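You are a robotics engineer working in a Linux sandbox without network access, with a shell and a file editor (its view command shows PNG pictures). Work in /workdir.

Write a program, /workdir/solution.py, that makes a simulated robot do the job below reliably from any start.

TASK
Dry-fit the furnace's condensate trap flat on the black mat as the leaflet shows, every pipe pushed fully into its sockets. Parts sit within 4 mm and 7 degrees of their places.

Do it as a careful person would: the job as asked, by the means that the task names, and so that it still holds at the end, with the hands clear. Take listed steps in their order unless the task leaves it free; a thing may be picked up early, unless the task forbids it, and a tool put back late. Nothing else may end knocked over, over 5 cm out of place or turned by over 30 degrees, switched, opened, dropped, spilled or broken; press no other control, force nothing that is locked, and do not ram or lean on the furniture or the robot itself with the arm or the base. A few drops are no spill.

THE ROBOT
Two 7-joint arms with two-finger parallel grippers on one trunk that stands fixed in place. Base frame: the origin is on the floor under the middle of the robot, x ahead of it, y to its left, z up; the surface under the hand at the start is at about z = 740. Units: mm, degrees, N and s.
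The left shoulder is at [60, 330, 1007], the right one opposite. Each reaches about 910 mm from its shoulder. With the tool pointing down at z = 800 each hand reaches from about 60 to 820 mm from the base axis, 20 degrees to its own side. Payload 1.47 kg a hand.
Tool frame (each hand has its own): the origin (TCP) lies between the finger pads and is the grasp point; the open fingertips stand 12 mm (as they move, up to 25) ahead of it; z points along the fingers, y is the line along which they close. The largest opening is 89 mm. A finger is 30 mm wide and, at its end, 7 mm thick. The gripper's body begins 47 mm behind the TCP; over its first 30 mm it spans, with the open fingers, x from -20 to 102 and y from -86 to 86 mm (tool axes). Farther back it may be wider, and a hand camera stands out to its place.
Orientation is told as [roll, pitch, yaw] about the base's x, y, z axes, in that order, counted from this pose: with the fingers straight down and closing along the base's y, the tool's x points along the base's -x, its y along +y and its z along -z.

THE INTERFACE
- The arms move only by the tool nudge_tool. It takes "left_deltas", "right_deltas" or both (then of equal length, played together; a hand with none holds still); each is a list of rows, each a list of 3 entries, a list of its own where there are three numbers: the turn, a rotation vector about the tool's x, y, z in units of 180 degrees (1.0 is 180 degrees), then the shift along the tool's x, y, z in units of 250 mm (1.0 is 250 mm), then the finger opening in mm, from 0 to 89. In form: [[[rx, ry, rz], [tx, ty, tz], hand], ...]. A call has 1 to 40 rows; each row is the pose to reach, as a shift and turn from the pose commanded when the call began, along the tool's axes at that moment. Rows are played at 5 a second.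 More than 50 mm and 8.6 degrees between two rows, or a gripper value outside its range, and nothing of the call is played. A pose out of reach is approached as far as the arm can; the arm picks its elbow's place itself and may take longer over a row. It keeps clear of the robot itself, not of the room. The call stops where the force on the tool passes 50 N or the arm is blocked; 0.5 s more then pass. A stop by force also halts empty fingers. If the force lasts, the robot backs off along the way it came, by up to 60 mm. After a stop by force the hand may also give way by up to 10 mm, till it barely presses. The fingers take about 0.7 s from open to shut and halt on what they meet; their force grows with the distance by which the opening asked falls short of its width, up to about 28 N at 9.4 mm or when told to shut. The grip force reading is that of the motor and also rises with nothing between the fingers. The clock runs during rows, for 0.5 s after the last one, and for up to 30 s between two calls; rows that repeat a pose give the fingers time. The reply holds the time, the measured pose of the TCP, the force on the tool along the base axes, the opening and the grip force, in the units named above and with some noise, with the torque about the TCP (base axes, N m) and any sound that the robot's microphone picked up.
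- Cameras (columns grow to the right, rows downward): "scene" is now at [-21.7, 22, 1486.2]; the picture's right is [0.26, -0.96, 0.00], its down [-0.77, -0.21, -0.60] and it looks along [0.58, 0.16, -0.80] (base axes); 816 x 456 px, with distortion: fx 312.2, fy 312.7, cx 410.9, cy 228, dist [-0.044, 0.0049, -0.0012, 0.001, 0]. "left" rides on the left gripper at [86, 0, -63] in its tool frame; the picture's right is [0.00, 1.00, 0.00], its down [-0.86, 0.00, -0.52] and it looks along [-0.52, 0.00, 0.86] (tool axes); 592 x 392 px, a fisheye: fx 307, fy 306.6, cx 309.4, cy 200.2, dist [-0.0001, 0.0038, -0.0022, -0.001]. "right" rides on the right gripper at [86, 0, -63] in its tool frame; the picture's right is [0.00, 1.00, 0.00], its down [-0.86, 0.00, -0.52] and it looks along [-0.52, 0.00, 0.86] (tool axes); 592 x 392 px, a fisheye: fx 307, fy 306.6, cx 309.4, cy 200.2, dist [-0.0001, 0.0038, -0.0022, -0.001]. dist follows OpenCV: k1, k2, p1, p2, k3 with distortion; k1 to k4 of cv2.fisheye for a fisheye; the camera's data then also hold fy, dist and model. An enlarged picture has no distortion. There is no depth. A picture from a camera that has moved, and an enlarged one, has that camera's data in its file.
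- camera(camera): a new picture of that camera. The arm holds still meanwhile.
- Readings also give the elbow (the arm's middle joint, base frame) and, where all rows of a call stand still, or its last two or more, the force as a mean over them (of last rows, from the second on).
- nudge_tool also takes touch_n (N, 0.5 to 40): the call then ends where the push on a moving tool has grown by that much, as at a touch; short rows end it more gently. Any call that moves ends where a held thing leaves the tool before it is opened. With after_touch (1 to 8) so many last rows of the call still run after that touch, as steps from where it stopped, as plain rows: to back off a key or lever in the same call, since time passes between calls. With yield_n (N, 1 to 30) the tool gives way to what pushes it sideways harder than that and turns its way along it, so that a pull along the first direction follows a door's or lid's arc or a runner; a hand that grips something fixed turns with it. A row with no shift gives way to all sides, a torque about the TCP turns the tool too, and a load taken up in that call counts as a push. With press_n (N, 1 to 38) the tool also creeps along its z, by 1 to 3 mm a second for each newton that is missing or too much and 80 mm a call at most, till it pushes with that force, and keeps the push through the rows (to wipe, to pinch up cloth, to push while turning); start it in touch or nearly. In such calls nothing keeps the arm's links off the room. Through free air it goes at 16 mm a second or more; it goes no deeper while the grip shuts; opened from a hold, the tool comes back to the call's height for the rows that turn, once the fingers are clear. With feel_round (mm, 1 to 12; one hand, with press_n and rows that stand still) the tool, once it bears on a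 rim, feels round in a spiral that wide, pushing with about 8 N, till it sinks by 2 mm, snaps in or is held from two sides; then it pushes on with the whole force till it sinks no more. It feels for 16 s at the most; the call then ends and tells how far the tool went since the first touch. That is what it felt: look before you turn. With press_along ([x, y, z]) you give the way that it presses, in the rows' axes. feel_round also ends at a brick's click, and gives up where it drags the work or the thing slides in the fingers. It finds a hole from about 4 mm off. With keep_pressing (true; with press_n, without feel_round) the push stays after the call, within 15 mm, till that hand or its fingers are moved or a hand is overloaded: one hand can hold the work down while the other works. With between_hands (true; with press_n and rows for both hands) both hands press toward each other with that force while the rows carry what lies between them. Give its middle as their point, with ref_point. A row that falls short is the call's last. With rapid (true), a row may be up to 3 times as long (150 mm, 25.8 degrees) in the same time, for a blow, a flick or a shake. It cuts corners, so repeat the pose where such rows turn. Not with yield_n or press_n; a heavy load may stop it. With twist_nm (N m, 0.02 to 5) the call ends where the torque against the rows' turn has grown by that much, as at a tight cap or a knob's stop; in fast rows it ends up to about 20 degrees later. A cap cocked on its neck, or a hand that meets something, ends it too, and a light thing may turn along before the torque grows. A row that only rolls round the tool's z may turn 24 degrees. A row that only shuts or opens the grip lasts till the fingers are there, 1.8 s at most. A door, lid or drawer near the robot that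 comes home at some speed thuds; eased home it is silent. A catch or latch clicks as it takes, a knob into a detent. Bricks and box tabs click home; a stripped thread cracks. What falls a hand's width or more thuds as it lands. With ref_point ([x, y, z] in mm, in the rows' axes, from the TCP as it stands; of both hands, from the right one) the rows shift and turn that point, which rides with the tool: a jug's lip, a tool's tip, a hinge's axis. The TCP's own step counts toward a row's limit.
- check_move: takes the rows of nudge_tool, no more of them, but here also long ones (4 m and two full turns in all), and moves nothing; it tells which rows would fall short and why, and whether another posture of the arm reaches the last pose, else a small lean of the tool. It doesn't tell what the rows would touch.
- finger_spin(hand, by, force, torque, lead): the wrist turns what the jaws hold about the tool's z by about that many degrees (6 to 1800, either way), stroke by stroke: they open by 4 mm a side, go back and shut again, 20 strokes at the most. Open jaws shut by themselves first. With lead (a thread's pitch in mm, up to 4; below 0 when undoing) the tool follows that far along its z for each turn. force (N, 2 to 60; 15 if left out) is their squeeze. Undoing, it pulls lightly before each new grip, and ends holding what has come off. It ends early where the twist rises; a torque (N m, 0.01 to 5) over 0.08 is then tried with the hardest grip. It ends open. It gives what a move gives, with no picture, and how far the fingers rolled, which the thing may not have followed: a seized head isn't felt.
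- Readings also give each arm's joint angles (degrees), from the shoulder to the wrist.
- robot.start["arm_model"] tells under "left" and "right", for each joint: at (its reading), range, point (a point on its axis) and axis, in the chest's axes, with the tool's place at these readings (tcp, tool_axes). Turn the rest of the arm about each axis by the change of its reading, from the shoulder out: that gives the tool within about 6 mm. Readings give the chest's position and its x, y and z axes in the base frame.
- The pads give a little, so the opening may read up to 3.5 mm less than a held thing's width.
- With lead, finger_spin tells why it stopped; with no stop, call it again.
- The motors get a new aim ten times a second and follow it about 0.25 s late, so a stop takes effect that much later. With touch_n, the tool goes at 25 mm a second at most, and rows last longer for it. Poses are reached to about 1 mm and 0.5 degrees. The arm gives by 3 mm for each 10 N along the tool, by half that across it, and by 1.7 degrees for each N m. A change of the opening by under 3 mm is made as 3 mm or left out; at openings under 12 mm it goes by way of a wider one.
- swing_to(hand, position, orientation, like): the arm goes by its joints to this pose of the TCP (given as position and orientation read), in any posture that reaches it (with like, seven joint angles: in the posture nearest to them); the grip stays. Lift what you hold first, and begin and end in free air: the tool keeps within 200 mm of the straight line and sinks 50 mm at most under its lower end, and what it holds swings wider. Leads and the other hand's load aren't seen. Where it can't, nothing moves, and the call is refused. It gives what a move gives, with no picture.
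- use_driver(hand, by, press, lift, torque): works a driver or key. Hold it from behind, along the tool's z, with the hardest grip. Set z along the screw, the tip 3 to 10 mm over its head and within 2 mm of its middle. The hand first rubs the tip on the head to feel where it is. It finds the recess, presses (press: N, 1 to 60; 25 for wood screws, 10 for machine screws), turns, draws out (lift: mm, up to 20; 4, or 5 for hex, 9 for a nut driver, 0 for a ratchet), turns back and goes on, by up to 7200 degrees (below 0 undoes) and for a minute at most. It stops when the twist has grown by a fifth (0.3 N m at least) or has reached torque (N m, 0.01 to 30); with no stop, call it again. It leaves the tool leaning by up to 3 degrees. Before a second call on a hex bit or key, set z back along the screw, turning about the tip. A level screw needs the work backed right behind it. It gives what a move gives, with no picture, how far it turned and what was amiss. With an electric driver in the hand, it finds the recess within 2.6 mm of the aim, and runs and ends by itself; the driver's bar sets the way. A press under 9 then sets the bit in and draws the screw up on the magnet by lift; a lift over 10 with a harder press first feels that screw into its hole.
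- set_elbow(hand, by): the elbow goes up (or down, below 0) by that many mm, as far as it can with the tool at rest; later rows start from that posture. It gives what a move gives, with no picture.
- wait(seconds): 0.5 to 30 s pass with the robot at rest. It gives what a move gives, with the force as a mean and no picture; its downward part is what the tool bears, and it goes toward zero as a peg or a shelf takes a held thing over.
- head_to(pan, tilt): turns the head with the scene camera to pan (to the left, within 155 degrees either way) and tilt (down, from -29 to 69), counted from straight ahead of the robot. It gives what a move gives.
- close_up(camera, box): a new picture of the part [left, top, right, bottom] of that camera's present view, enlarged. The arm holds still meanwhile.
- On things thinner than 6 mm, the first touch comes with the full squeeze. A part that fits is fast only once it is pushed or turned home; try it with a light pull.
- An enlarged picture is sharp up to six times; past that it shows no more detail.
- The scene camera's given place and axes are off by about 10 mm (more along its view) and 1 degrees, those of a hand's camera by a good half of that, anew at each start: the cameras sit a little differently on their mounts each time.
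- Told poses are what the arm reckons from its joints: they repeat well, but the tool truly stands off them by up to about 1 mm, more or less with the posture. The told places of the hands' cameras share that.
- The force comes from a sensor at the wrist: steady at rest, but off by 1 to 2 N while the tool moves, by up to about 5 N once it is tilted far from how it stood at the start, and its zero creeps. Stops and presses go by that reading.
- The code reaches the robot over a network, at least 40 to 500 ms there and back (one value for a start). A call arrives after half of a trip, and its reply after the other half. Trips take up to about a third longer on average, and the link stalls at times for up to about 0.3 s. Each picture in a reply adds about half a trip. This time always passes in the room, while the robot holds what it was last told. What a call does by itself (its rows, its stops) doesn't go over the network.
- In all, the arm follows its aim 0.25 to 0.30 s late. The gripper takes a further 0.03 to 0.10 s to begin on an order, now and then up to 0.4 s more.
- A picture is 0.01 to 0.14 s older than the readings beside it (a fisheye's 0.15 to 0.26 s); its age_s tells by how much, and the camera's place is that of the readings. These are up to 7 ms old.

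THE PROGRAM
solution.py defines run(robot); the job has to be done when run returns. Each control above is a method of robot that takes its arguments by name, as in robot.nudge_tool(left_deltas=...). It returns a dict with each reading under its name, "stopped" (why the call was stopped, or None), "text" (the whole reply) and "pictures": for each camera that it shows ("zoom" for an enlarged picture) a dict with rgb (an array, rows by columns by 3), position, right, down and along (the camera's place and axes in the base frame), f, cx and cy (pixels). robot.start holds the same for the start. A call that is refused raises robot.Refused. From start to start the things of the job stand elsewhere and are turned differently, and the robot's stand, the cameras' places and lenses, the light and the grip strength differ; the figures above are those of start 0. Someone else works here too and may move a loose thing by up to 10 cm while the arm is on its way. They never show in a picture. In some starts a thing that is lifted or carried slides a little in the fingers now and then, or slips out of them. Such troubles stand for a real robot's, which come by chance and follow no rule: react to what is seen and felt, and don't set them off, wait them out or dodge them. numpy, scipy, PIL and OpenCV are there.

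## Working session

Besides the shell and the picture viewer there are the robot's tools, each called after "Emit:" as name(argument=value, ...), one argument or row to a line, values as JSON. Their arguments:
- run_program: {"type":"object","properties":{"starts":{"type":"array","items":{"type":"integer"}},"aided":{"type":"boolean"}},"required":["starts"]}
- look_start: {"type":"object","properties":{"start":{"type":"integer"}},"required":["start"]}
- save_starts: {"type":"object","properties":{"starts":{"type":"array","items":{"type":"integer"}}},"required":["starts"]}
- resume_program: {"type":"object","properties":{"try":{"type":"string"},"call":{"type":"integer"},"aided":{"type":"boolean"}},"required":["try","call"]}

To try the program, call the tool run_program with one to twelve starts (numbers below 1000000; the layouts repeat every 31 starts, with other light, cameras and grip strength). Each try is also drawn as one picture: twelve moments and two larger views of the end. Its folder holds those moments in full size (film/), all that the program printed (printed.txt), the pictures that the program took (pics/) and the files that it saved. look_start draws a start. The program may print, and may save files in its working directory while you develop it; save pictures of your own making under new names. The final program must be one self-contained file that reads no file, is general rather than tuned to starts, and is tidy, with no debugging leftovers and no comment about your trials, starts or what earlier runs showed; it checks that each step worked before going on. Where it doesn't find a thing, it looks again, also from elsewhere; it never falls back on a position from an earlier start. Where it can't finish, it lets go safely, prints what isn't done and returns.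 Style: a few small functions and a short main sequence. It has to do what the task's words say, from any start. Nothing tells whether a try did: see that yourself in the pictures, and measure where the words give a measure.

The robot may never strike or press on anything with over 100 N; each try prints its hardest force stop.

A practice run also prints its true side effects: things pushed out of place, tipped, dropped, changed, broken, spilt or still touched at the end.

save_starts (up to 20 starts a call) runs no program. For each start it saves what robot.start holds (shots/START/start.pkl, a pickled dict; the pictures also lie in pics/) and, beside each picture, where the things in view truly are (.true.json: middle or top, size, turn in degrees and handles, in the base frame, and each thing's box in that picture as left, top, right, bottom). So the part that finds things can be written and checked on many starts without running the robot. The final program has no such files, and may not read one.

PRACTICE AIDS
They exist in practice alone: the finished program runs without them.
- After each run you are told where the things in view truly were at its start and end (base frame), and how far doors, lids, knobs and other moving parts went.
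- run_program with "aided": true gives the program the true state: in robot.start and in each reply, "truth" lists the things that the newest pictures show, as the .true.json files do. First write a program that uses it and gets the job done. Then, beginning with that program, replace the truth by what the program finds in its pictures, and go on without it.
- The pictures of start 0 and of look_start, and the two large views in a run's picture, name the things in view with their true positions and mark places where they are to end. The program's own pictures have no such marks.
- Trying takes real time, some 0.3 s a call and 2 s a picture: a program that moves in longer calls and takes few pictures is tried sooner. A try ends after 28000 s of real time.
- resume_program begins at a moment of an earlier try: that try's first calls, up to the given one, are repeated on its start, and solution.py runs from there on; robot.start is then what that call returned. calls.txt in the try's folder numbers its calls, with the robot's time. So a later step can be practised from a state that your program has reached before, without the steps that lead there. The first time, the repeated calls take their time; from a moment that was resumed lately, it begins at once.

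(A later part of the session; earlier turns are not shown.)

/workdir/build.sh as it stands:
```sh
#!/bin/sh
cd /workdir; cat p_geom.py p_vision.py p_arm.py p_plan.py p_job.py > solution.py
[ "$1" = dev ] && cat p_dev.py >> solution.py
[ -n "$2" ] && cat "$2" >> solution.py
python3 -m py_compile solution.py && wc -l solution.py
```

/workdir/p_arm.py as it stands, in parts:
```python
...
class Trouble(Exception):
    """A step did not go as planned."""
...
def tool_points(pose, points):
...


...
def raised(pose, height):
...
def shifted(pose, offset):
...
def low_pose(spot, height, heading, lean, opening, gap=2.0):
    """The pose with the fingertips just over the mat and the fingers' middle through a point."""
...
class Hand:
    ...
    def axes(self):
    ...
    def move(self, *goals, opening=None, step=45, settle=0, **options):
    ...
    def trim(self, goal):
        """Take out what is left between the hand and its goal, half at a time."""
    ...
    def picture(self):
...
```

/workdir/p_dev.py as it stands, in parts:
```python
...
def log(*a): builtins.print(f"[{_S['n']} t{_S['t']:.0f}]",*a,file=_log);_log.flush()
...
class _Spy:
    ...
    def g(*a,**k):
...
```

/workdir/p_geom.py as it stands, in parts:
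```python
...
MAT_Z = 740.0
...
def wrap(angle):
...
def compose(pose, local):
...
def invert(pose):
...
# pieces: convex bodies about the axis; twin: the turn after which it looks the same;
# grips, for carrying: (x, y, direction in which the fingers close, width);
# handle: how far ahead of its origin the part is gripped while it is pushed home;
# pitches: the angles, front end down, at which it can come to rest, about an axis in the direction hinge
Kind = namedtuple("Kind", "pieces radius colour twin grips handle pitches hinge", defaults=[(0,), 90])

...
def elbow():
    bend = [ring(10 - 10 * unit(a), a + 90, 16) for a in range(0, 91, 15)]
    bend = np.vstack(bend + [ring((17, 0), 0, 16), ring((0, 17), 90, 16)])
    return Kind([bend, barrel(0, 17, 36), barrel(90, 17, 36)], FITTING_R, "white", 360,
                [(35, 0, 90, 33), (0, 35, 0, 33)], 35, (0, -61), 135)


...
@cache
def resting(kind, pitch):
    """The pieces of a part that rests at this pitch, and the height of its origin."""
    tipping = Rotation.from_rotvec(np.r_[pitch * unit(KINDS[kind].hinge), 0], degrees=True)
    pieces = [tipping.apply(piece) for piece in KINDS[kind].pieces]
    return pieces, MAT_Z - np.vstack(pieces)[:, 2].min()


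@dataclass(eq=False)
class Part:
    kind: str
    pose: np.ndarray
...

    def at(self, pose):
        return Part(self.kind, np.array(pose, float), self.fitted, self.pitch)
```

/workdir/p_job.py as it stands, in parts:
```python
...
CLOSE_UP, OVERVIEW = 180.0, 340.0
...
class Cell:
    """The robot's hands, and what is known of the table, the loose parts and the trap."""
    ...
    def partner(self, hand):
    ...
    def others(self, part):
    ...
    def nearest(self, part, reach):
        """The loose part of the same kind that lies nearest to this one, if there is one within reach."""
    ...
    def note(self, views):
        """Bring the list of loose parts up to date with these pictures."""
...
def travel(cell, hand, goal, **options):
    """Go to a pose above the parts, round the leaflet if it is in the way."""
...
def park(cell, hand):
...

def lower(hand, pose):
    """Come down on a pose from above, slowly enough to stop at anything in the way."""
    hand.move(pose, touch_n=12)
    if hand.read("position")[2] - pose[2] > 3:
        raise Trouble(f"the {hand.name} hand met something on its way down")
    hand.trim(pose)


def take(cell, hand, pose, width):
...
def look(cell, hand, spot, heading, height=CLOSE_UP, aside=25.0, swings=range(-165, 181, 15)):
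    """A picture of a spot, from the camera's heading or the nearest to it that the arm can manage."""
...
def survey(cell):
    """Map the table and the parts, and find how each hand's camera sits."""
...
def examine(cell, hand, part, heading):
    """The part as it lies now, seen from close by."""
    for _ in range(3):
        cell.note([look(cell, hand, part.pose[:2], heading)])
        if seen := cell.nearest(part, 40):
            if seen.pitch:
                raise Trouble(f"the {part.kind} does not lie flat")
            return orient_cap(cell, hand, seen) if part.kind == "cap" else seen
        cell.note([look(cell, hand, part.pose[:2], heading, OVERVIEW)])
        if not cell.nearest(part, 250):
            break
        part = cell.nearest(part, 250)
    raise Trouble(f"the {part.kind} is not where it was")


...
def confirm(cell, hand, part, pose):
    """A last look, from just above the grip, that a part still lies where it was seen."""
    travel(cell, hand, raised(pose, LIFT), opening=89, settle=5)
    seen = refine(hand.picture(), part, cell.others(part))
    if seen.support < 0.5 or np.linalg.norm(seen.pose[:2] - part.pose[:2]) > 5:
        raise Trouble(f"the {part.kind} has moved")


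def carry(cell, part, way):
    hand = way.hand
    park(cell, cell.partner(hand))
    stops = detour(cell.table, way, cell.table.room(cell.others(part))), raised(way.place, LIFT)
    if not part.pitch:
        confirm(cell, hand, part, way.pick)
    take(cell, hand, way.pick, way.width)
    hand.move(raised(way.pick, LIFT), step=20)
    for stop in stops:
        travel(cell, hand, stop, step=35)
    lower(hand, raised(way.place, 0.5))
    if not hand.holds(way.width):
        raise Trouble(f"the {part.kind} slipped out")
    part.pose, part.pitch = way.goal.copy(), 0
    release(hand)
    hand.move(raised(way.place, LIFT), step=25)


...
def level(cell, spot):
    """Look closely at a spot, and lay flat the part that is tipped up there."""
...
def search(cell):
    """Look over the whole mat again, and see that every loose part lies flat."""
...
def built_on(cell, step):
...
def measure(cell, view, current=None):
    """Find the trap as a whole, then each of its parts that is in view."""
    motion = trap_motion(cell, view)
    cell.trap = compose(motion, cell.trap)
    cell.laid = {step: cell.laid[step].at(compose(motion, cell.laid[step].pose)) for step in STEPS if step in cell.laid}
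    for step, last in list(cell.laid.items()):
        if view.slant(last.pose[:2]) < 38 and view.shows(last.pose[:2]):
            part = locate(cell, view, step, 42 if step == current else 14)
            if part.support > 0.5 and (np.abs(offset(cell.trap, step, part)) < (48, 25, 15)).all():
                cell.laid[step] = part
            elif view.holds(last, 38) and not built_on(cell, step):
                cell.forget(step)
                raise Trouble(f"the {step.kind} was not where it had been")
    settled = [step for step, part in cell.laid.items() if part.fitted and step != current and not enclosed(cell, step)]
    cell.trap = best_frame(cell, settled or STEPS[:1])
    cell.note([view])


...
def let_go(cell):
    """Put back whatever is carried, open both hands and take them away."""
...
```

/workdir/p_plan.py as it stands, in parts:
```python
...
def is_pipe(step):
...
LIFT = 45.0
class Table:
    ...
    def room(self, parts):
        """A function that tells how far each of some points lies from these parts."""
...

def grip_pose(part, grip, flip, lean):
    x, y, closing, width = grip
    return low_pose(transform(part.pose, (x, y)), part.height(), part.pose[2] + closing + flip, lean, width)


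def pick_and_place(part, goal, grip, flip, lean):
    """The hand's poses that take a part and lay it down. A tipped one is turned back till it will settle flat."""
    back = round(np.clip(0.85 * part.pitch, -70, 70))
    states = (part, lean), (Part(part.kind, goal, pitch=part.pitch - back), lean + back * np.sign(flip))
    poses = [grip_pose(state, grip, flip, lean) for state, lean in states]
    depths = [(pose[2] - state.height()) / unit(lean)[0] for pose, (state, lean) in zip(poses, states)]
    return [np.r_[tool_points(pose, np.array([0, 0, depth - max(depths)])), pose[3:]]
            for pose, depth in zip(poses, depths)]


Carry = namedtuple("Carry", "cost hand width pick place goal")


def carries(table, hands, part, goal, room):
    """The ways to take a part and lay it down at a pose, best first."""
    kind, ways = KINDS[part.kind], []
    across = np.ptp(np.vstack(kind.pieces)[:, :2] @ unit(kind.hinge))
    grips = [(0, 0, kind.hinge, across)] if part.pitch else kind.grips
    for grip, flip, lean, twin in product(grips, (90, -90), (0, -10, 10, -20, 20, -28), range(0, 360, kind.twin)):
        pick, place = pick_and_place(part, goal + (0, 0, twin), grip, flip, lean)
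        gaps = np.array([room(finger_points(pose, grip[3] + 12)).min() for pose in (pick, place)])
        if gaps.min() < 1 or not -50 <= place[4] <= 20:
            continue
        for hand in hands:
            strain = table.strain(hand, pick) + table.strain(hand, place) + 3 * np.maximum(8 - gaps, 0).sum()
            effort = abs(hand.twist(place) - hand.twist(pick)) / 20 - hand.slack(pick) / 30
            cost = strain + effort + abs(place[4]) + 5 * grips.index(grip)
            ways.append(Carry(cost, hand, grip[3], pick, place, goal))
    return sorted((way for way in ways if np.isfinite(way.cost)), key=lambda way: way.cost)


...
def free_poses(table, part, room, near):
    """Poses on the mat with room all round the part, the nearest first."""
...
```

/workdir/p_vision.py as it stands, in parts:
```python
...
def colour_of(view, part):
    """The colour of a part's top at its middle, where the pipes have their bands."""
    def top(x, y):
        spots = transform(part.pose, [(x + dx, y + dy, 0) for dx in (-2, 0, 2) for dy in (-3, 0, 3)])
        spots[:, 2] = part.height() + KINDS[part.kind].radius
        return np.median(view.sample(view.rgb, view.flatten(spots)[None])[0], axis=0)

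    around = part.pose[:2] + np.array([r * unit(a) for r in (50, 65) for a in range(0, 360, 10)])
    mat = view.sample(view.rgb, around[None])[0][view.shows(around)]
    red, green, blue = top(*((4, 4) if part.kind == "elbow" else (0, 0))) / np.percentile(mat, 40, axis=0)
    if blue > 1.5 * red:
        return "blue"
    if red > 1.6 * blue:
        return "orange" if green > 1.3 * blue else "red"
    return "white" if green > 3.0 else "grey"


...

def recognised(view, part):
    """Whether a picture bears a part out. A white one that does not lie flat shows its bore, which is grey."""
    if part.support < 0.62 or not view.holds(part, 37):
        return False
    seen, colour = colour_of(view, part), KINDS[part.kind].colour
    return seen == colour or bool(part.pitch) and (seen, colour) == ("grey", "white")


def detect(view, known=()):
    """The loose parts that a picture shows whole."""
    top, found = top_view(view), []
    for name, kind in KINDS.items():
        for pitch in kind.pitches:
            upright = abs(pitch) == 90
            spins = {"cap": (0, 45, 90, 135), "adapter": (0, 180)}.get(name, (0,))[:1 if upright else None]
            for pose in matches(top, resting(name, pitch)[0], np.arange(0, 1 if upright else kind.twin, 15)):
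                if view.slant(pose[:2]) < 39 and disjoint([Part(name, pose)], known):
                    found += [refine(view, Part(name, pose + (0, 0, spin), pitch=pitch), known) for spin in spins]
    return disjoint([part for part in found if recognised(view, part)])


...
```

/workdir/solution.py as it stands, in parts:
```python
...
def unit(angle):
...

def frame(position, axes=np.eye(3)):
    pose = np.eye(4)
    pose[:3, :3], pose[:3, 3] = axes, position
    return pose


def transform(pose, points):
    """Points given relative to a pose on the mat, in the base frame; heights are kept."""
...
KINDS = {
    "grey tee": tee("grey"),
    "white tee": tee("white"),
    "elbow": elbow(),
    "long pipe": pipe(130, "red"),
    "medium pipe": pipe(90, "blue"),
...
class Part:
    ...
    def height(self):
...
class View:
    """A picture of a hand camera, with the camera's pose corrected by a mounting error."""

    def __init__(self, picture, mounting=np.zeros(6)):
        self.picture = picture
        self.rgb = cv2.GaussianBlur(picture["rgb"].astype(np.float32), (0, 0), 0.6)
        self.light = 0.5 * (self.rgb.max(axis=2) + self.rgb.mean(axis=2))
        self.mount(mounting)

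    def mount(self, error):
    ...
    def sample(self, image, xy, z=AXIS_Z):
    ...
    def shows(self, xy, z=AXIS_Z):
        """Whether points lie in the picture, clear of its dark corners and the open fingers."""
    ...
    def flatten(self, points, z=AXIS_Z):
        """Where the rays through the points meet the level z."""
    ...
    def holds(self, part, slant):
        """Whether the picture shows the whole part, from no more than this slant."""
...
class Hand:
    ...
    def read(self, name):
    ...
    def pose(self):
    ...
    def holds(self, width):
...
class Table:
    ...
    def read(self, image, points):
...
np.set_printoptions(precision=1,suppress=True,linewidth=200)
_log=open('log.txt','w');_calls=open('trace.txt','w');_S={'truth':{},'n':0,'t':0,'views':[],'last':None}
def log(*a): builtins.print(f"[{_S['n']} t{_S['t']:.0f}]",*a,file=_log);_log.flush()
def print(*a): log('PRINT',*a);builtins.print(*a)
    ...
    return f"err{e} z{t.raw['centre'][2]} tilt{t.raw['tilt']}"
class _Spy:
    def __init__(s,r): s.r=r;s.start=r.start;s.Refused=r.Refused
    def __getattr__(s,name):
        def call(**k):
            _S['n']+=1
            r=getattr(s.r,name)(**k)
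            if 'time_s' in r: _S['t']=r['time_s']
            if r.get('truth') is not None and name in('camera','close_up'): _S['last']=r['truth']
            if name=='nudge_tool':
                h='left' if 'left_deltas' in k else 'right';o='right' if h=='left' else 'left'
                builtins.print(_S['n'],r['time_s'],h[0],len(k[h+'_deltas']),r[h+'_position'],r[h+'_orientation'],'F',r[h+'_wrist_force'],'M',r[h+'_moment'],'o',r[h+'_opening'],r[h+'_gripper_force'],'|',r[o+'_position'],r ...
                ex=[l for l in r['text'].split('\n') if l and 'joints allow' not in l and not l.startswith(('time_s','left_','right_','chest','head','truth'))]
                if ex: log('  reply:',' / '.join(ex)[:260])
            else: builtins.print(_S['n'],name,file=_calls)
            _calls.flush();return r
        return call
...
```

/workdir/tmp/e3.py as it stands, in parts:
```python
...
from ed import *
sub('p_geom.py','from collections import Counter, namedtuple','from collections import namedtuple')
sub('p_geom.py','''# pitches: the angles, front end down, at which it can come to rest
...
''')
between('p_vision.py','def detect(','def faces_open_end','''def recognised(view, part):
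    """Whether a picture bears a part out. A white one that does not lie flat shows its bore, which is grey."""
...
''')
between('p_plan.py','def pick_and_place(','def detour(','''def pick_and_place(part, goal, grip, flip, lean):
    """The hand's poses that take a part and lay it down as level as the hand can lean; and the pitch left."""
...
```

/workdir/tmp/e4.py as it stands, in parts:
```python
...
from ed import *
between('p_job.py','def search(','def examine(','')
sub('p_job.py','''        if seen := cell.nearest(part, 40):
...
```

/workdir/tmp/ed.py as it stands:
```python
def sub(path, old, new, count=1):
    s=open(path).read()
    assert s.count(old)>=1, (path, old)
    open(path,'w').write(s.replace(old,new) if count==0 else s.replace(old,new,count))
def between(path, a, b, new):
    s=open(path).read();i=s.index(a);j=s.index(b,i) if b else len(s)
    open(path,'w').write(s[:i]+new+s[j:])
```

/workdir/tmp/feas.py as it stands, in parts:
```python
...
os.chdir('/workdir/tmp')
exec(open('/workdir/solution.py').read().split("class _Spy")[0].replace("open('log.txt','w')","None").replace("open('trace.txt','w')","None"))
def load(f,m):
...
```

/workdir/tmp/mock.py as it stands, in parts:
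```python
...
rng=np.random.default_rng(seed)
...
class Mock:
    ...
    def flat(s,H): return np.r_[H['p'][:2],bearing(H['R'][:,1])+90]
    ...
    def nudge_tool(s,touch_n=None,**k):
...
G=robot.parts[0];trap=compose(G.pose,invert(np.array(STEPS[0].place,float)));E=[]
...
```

View /workdir/tmp/m1.png

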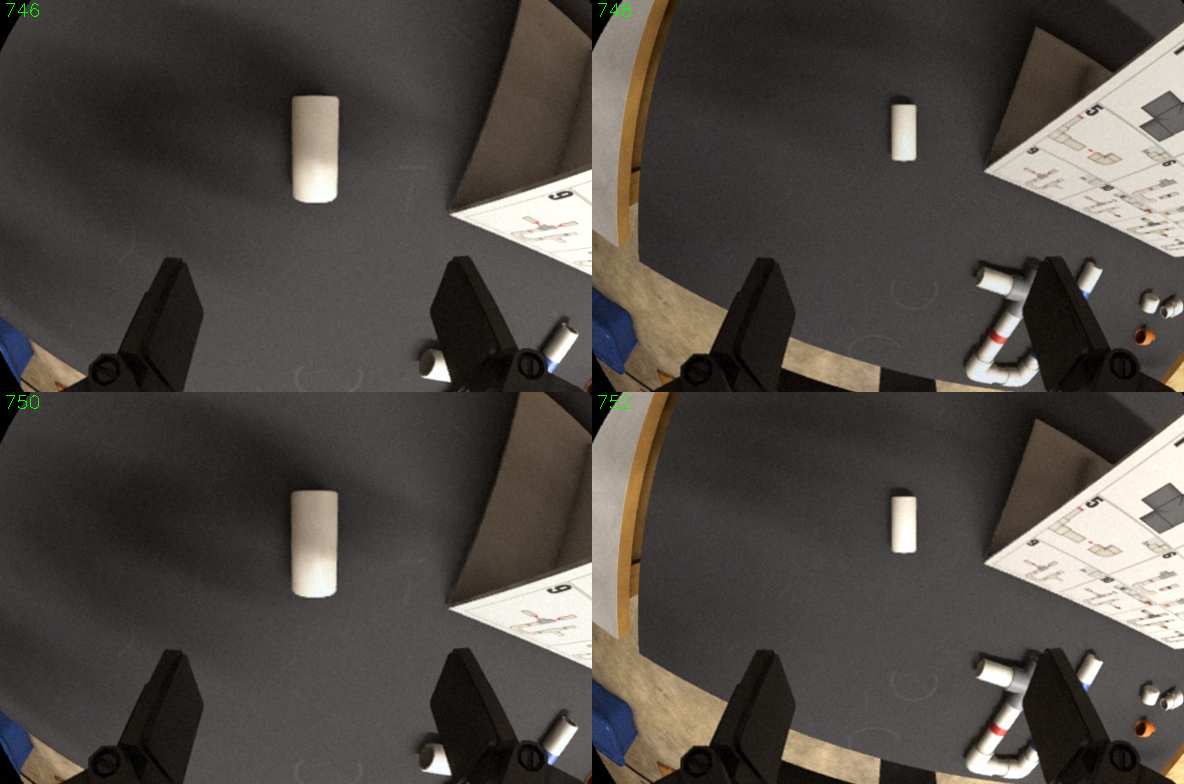

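View /workdir/tmp/m.png

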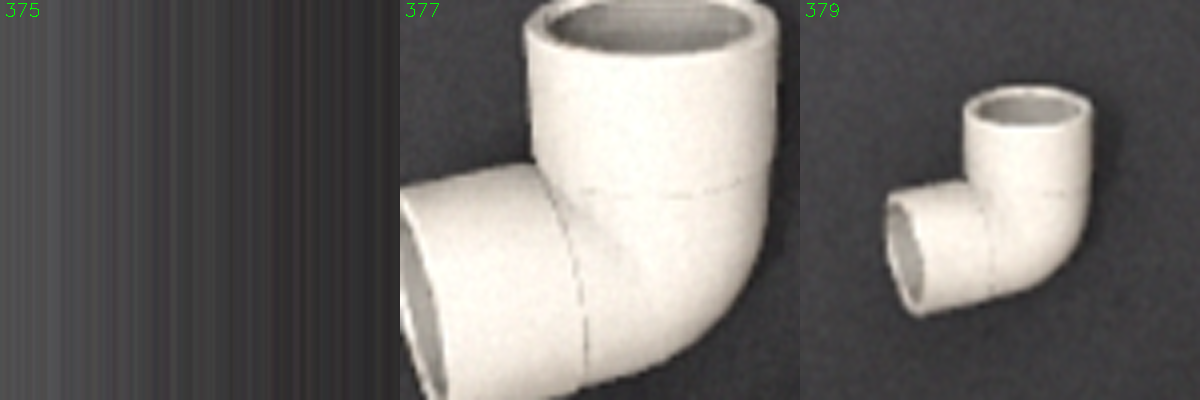

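```bash
cd /workdir && cat > tmp/col.py <<'E'
import sys,glob,pickle,os
os.chdir('/workdir/tmp')
exec(open('/workdir/solution.py').read().split("class _Spy")[0].replace("open('log.txt','w')","None").replace("open('trace.txt','w')","None"))
R={}
def ratios(view,part):
    def top(x, y):
        spots = transform(part.pose, [(x + dx, y + dy, 0) for dx in (-2, 0, 2) for dy in (-3, 0, 3)])
        spots[:, 2] = part.height() + KINDS[part.kind].radius
        return np.median(view.sample(view.rgb, view.flatten(spots)[None])[0], axis=0)
    out=[]
    for radii,pc in(((50,65),40),((45,55),25),((45,55),15)):
        around = part.pose[:2] + np.array([r * unit(a) for r in radii for a in range(0, 360, 10)])
        mat = view.sample(view.rgb, around[None])[0][view.shows(around)]
        m=np.percentile(mat, pc, axis=0)[1]
        out+= [top(0,0)[1]/m, max(top(*s)[1] for s in((0,0),(0,25),(0,-25),(25,0)))/m]
    return out
for f in sorted(glob.glob('/workdir/runs/02[48]_start*/views.pkl')):
    for v in pickle.load(open(f,'rb')):
        view=None
        for p in map(_tpart,v['truth'] or []):
            if p and 'tee' in p.kind and p.raw['centre'][2]==757 and np.linalg.norm(p.pose[:2]-v['picture']['position'][:2])<250:
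                view=view or View(v['picture'],v['mounting'])
                if view.holds(p,37): R.setdefault(p.kind,[]).append(ratios(view,p))
for k,r in R.items(): builtins.print(k,len(r));builtins.print(np.array2string(np.percentile(r,[0,.5,2,50,98,99.5,100],axis=0).T,precision=2))
E
OMP_NUM_THREADS=1 python3 tmp/col.py; awk -F'[][ ]' '$2>=266 && $2<=470' runs/028_start14/log.txt | grep -v "joint\|confirm" | cut -c1-175
```

```text
grey tee 1200
[[1.86 1.94 2.03 2.39 2.75 2.95 3.05]
 [2.19 2.25 2.33 2.57 2.93 3.04 3.31]
 [2.05 2.14 2.33 2.68 3.13 3.31 4.04]
 [2.3  2.42 2.49 2.94 3.43 3.69 4.86]
 [2.2  2.28 2.42 2.94 3.84 4.48 4.93]
 [2.39 2.52 2.59 3.2  4.42 5.18 6.27]]
white tee 983
[[3.3  3.44 3.53 4.17 4.95 5.11 5.29]
 [3.31 3.5  3.59 4.39 5.24 5.35 5.7 ]
 [3.55 3.59 3.74 4.53 5.78 6.21 6.44]
 [3.55 3.59 3.74 4.8  6.24 6.55 7.1 ]
 [3.65 3.72 3.86 4.8  6.39 6.8  7.49]
 [3.65 3.73 3.87 5.17 6.83 7.3  8.05]]
[275 t620]   reply: stopped in row 1 (left hand): the force on the tool changed by as much as was asked; the commanded pose now lies on the row's line, as far along as the too
[275 t620] TROUBLE in carry the left hand met something on its way down
[277 t625]   reply: stopped in row 1 (left hand): the force on the tool changed by as much as was asked; the commanded pose now lies on the row's line, as far along as the too
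[280 t630] SEARCH ()
[302 t678]  LEVEL [673.3 231.3]
[304 t711]  SHOVE elbow [674.4 231.1  21. ]
[308 t724]   shoved to [712.5 253.1  21. ]
[311 t731]   levelled []
[311 t731]  found 13 loose 4 laid
[311 t731] STEP 4 elbow
[311 t731] STEP 3 short pipe
[315 t741] TROUBLE in measure the short pipe was not where it had been
[316 t745] SEARCH ()
[338 t791]  found 13 loose 3 laid
[338 t791] STEP 3 short pipe
[340 t824]  examine l short pipe [558.2 273.4  11. ]  s1.00 err[ 0.2  0.4 -0. ] z753.0 tilt90
[340 t824]  carry l short pipe  w 26 [558.2 273.4 767.5  11.    0. ] -> [346.4 -25.2 767.5 268.2   0. ]
[360 t860]   measure r H188 trap [512.7  46.7  -1.8] | 1:-0.4,-0.4,-0.2(s0.00) 2:0.4,0.0,0.5(s0.00) 3:29.4,0.2,-0.1
[360 t860]      TRUE worst 0.0 frame err [ 1.2 29.4  0.2] | 3:0.0,-0.0,0z753
[368 t876]   reply: stopped in row 2 (left hand): the force on the tool changed by as much as was asked; the commanded pose now lies on the row's line, as far along as the too
[368 t876] TROUBLE in push_home the left hand met something on its way down
[374 t888] SEARCH ()
[396 t934]  found 13 loose 4 laid
[396 t934] STEP 3 short pipe
[398 t968]   measure r H189 trap [512.7  46.7  -1.8] | 1:-0.4,-0.4,-0.2(s0.00) 2:0.4,0.0,0.5(s0.00) 3:29.4,0.3,-0.0
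[398 t968]      TRUE worst 0.0 frame err [ 1.2 29.4  0.2] | 3:0.0,-0.0,0z753
[408 t987]   reply: stops so far: 1, the hardest at 50 N / stopped in row 2 (left hand): the force on the tool passed its limit at 50 N (the readings are from after the stop);
[408 t987] TROUBLE in push_home the left hand met something on its way down
[409 t989]   reply: stops so far: 1, the hardest at 50 N
[410 t990]   reply: stops so far: 1, the hardest at 50 N
[411 t991]   reply: stops so far: 1, the hardest at 50 N
[412 t994]   reply: stops so far: 1, the hardest at 50 N
[413 t995]   reply: stops so far: 1, the hardest at 50 N
[414 t999]   reply: stops so far: 1, the hardest at 50 N
[415 t1000] SEARCH ()
[416 t1005]   reply: stops so far: 1, the hardest at 50 N
[418 t1008]   reply: stops so far: 1, the hardest at 50 N
[420 t1012]   reply: stops so far: 1, the hardest at 50 N
[422 t1016]   reply: stops so far: 1, the hardest at 50 N
[424 t1020]   reply: stops so far: 1, the hardest at 50 N
[426 t1023]   reply: stops so far: 1, the hardest at 50 N
[427 t1027]   reply: stops so far: 1, the hardest at 50 N
[429 t1030]   reply: stops so far: 1, the hardest at 50 N
[431 t1035]   reply: stops so far: 1, the hardest at 50 N
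[433 t1039]   reply: stops so far: 1, the hardest at 50 N
[435 t1043]   reply: stops so far: 1, the hardest at 50 N
[437 t1046]   reply: stops so far: 1, the hardest at 50 N
[437 t1046]  found 13 loose 4 laid
[437 t1046] STEP 3 short pipe
[438 t1080]   reply: stops so far: 1, the hardest at 50 N
[439 t1080]   measure r H188 trap [512.7  46.7  -1.8] | 1:-0.4,-0.4,-0.2(s0.00) 2:0.4,0.0,0.5(s0.00) 3:29.3,-0.0,-0.1
[439 t1080]      TRUE worst 0.0 frame err [ 0.2 29.4  0.2] | 3:0.0,0.0,0z753
[440 t1085]   reply: stops so far: 1, the hardest at 50 N
[442 t1087]   reply: stops so far: 1, the hardest at 50 N
[443 t1090]   reply: stops so far: 1, the hardest at 50 N
[444 t1091]   reply: stops so far: 1, the hardest at 50 N
[445 t1092]   reply: stops so far: 1, the hardest at 50 N
[446 t1093]   reply: stops so far: 1, the hardest at 50 N
[447 t1097]   reply: stops so far: 1, the hardest at 50 N
[448 t1100]   reply: stops so far: 1, the hardest at 50 N
[449 t1102]   reply: stops so far: 1, the hardest at 50 N
[450 t1104]   reply: stops so far: 1, the hardest at 50 N
[451 t1105]   reply: stops so far: 1, the hardest at 50 N
[452 t1107]   reply: stops so far: 1, the hardest at 50 N
[453 t1110]   reply: stops so far: 1, the hardest at 50 N
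[454 t1112]   reply: stops so far: 1, the hardest at 50 N
[455 t1114]   reply: stops so far: 1, the hardest at 50 N
[456 t1115]   reply: stops so far: 1, the hardest at 50 N
[457 t1116]   reply: stops so far: 1, the hardest at 50 N
[458 t1118]   reply: stops so far: 1, the hardest at 50 N
[459 t1119]   reply: stops so far: 1, the hardest at 50 N
[460 t1120]   reply: stops so far: 1, the hardest at 50 N
[461 t1121]   reply: stops so far: 1, the hardest at 50 N
[462 t1122]   reply: stops so far: 1, the hardest at 50 N
[462 t1122]   squeezed: pusher 0.1 holder -0.6 N, holder at -14.0
[463 t1126]   reply: stops so far: 1, the hardest at 50 N
[464 t1127]   reply: stops so far: 1, the hardest at 50 N
[465 t1128]   reply: stops so far: 1, the hardest at 50 N
[466 t1129]   reply: stops so far: 1, the hardest at 50 N
[467 t1132]   reply: stops so far: 1, the hardest at 50 N
[467 t1132]   push_home ok
[468 t1133]   reply: stops so far: 1, the hardest at 50 N
[469 t1136]   reply: stops so far: 1, the hardest at 50 N
[470 t1136]   measure r H348 trap [512.7  46.7  -1.8] | 0:-0.4,-0.0,-0.1(s0.00) 1:-0.4,-0.4,-0.2(s0.00) 2:0.4,0.0,0.5(s0.00) 3:1.2,-0.7,1.0
[470 t1136]      TRUE worst 0.0 frame err [-0.8  0.4  0.2] | 3:0.0,0.0,0z753
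```

```bash
cd /workdir && cat runs/028_start*/log.txt | grep " confirm" | python3 -c "
import sys,re,numpy as np
R=[]
for l in sys.stdin:
    d=np.array(re.search(r' d \[([^\]]+)\]',l).group(1).split(),float);s=float(re.search(r' s(\d\.\d\d)',l).group(1))
    if s<0.75 or np.hypot(*d[:2])>3.2: print(l[l.index('confirm'):].strip()[:120])
    R.append(s)
print(len(R))" | uniq -w 45; python3 - <<'E'
import sys; sys.path.insert(0,'/workdir/tmp')
from ed import *
# geometry
sub('p_geom.py',"[(35, 0, 90, 33), (0, 35, 0, 33)], 35, (0, -61), 135)","[(9.7, 9.7, 135, 74.4), (9.5, 9.5, 45, 47.5)], 35, (0, -31, -61, -89))")
sub('p_geom.py','''# grips, for carrying: (x, y, direction in which the fingers close, width);
# handle: how far ahead of its origin the part is gripped while it is pushed home;
# pitches: the angles, front end down, at which it can come to rest, about an axis in the direction hinge
Kind = namedtuple("Kind", "pieces radius colour twin grips handle pitches hinge", defaults=[(0,), 90])''',
'''# grips, for carrying, the best balanced first: (x, y, direction in which the fingers close, width);
# handle: how far ahead of its origin the part is gripped while it is pushed home;
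# pitches: the angles, front end down, at which it can come to rest, about the line of its first grip
Kind = namedtuple("Kind", "pieces radius colour twin grips handle pitches", defaults=[(0,)])''')
between('p_geom.py','@cache\ndef resting','@dataclass','''@cache
def resting(kind, pitch):
    """The pieces of a part that rests at this pitch, the height of its origin, and the turn that tips it so."""
    hinge = unit(KINDS[kind].grips[0][2])
    tipping = Rotation.from_rotvec(np.r_[pitch * hinge, 0], degrees=True)
    pieces = [tipping.apply(piece) for piece in KINDS[kind].pieces]
    return pieces, MAT_Z - np.vstack(pieces)[:, 2].min(), tipping


''')
sub('p_geom.py','''    def at(self, pose):''','''    def point(self, x, y):
        """Where a point of the part's middle plane lies."""
        return transform(self.pose, resting(self.kind, self.pitch)[2].apply((x, y, 0))) + (0, 0, self.height())

    def at(self, pose):''')
between('p_plan.py','def grip_pose','Carry =','''def pick_and_place(part, goal, grip, flip, lean):
    """The hand's poses that take a part and lay it down. A tipped one is turned back till it will settle flat."""
    x, y, closing, width = grip
    back = round(np.clip(0.85 * part.pitch, -70, 70))
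    poses, depths = [], []
    for state, tilt in (part, lean), (Part(part.kind, goal, pitch=part.pitch - back), lean + back * np.sign(flip)):
        held = state.point(x, y)
        poses.append(low_pose(held[:2], held[2], state.pose[2] + closing + flip, tilt, width))
        depths.append((poses[-1][2] - held[2]) / unit(tilt)[0])
    return [np.r_[tool_points(pose, np.array([0, 0, depth - max(depths)])), pose[3:]]
            for pose, depth in zip(poses, depths)]


''')
sub('p_plan.py','''    across = np.ptp(np.vstack(kind.pieces)[:, :2] @ unit(kind.hinge))
    grips = [(0, 0, kind.hinge, across)] if part.pitch else kind.grips
''','''    grips = kind.grips[:1 if part.pitch else None]
''')
sub('p_plan.py','5 * grips.index(grip)','15 * grips.index(grip)')
# vision
between('p_vision.py','def recognised','def detect','''def recognised(view, part):
    """Whether a picture bears a part out. Grey may be a bore or a shadow on white; it only tells the tees apart."""
    if part.support < 0.62 or not view.holds(part, 37):
        return False
    seen, colour = colour_of(view, part), KINDS[part.kind].colour
    return seen == colour or (seen, colour) == ("grey", "white") and not part.kind.endswith("tee")


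''')
sub('p_vision.py','green > 3.0','green > 3.15')
# job
sub('p_job.py','''def lower(hand, pose):
    """Come down on a pose from above, slowly enough to stop at anything in the way."""
    hand.move(pose, touch_n=12)
    if hand.read("position")[2] - pose[2] > 3:
        raise Trouble(f"the {hand.name} hand met something on its way down")
    hand.trim(pose)
''','''def lower(hand, pose, short=3):
    """Come down on a pose from above, slowly enough to stop at a touch, which may come this much early."""
    hand.move(pose, touch_n=12)
    left = hand.read("position")[2] - pose[2]
    if left > short:
        raise Trouble(f"the {hand.name} hand met something on its way down")
    hand.trim(raised(pose, left * (left > 3)))
''')
sub('p_job.py','lower(hand, raised(way.place, 0.5))','lower(hand, raised(way.place, 0.5), short=12)')
sub('p_job.py','''    for _ in range(3):
        cell.note([look(cell, hand, part.pose[:2], heading)])''','''    for swing in (0, 90, -90):
        cell.note([look(cell, hand, part.pose[:2], heading + swing)])''')
sub('p_job.py','cell.note([look(cell, hand, part.pose[:2], heading, OVERVIEW)])','cell.note([look(cell, hand, part.pose[:2], heading + swing, OVERVIEW)])')
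sub('p_job.py','np.linalg.norm(seen.pose[:2] - part.pose[:2]) > 5:','np.linalg.norm(seen.pose[:2] - part.pose[:2]) > 12:')
sub('p_job.py','elif view.holds(last, 38) and not built_on(cell, step):','elif view.holds(last, 38) and (not built_on(cell, step) or part.support < 0.1 and not is_pipe(step)):')
E
grep -n "hinge\|grip_pose" p_*.py; cat runs/02[48]_start*/log.txt | grep " measure" | grep -o "[0-9]*:[-0-9.,]*(s0\.[0-4][0-9])" | sed 's/:.*(/ /' | sort | uniq -c | sort -k2n | head -40
```

```text
confirm l short pipe lean 0 slant 37 d [ 1.3 -0.3  1. ] s0.06 m-310 p0 err[86.2 39.  76.7] z753.0 tilt90
confirm l long pipe lean 16 slant 49 d [-1.1 -1.4 -2.4] s0.04 m-518 p0 err[ 54.1 -66.9  58.8] z753.0 tilt90
confirm l medium pipe lean -8 slant 35 d [-7.4  0.   0. ] s0.91 m162 p0 err[-0.7  0.6 -0.1] z753.0 tilt90
confirm l medium pipe lean -8 slant 35 d [-6.9 -0.4  0. ] s0.90 m156 p0 err[-0.8  0.8 -0.1] z753.0 tilt90
confirm l medium pipe lean -8 slant 34 d [-7.9 -0.1  0. ] s0.93 m172 p0 err[-0.6  0.6 -0.1] z753.0 tilt90
confirm l cap lean 0 slant 35 d [ 0.7 -3.6 -0. ] s0.92 m108 p0 err[-148.3  264.2  -28.5] z757.0 tilt91
confirm r cap lean 0 slant 35 d [-5.7  0.1 -0.5] s0.88 m92 p0 err[-114.8  118.2   53.5] z757.0 tilt91
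confirm r cap lean 0 slant 35 d [-0.8 -0.4  1.2] s0.64 m20 p0 err[-114.7  118.    53.4] z757.0 tilt91
confirm l long pipe lean 0 slant 39 d [11.   0.6  0.1] s0.41 m-245 p0 err[-86.3   2.5   0.1] z753.0 tilt90
confirm l adapter lean 16 slant 47 d [-0.1 -3.2 -0.3] s0.92 m149 p0 err[-10.8 -10.6 -89.6] z757.0 tilt90
390
p_geom.py:128:    hinge = unit(KINDS[kind].grips[0][2])
p_geom.py:129:    tipping = Rotation.from_rotvec(np.r_[pitch * hinge, 0], degrees=True)
     11 0 s0.00)
     24 1 s0.00)
     24 2 s0.00)
     61 3 s0.00)
      9 4 s0.00)
     42 7 s0.00)
    189 9 s0.00)
    111 10 s0.00)
      1 11 s0.00)
      1 12 s0.00)
     28 13 s0.00)
```

```bash
cd /workdir && sed -i 's/part.pose\[:2\]) > 12:/part.pose[:2]) > 10:/' p_job.py && grep -c " [0246]:[-0-9.,]*(s0\.[0-4]" runs/02[48]_start*/log.txt | grep -v ":0"; cat > tmp/x6.py <<'E'

def _truth(kind,spot):
    T=[t for t in _S['last'] or [] if kind.split()[0] in t['name'] and kind.split()[-1] in t['name']]
    t=min(T,key=lambda t:np.hypot(*(t['centre'][:2]-spot)),default=None)
    return t and (t['centre'][2],t['tilt'])
_lower=lower
def lower(hand,pose,short=3):
    if short>3:
        hand.picture();_S['held']=(_truth('elbow',hand.pose()[:2]),float(hand.read('opening')))
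    _lower(hand,pose,short)
def run(robot):
    robot=_Spy(robot);cell=Cell(robot);rng=np.random.default_rng(int(robot.start['left_position'][0]*10))
    K=KINDS['elbow'];G=K.grips;kind='elbow'
    try:
        survey(cell)
        for n in range(30):
            try:
                C=[p for p in cell.loose if p.kind==kind]
                if len(C)<2: log('MISSING',kind);search(cell);C=[p for p in cell.loose if p.kind==kind]
                part=C[n//2%len(C)];room=cell.table.room(cell.others(part))
                near=np.array([cell.table.near_edge+rng.uniform(100,250),rng.uniform(-350,200)])
                goals=[g+(0,0,rng.uniform(-60,60)) for g in islice(free_poses(cell.table,part,room,near),200) if room(g[None])[0]>60 and cell.table.read(cell.table.from_edge,g[None])[0]>90][:20]
                def way_of():
                    W=[w for g in goals[:6] for w in carries(cell.table,cell.hands,part,g,room) if w.width==G[n%2][3]]
                    return min(W,key=lambda w:w.cost,default=None)
                way=way_of()
                if not way: log('no way',n%2);continue
                part=examine(cell,way.hand,part,way.pick[3]);way=way_of()
                if not way: continue
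                hand=way.hand;_S['held']=None
                if n%5==4:
                    park(cell,cell.partner(hand));take(cell,hand,way.pick,way.width);hand.move(raised(way.pick,LIFT),step=20)
                    way.place[4]=rng.choice([-45,-30,20]);d=unit(rng.uniform(0,360))*rng.uniform(8,25)
                    travel(cell,hand,shifted(raised(way.place,LIFT),-3*d),step=35)
                    ax=hand.axes();rows=[[[0.,0.,0.],list(map(float,np.r_[d*k,0]@ax/250)),float(hand.opening if k<2 else way.width+2)] for k in range(1,6)]
                    hand.opening=way.width+2;hand.readings.update(robot.nudge_tool(**{hand.name+'_deltas':rows}))
                    part.pose=way.goal.copy()
                    if way.place[4]<-29: park(cell,hand)
                    cell.note([look(cell,hand,part.pose[:2],0,270)])
                    log('DROP',kind,_truth(kind,part.pose[:2]),[(p.kind,p.pitch,round(p.support,2)) for p in cell.loose if np.hypot(*(p.pose[:2]-part.pose[:2]))<70])
                    for spot in [p.pose[:2] for p in cell.loose if p.pitch]:
                        level(cell,spot);log('RESULT',kind,_truth(kind,spot))
                    continue
                carry(cell,part,way);goal=way.goal
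                cell.note([look(cell,hand,goal[:2],way.place[3])]);s=cell.nearest(part,40);d=s and compose(invert(goal),s.pose)
                log('GRIP','XY'[n%2],'held',_S['held'],'laid',_truth(kind,goal[:2]),'err',s and np.r_[d[:2],wrap(d[2])],s and s.pitch)
            except Trouble as e:
                log('EXP trouble','XY'[n%2],str(e)[:70],_S.get('held'))
                with suppress(Trouble): let_go(cell);search(cell)
        let_go(cell)
    except Exception: log(traceback.format_exc())
    finally: pickle.dump(_S['views'],open('views.pkl','wb'));log('END')
E
./build.sh dev; OMP_NUM_THREADS=1 timeout 500 python3 tmp/mock.py 2 0.1 2>&1 | tail -5; ./build.sh dev tmp/x6.py
```

```text
runs/028_start14/log.txt:24
1547 solution.py
MOCK 2 OK 14 t1682 edge 319 [704.5 193.1 -16.3] {'leaflet hit': 36, 'slip out': 1, 'TROUBLE': 1, 'SEARCH': 1, ' carry': 19}
1599 solution.py
```

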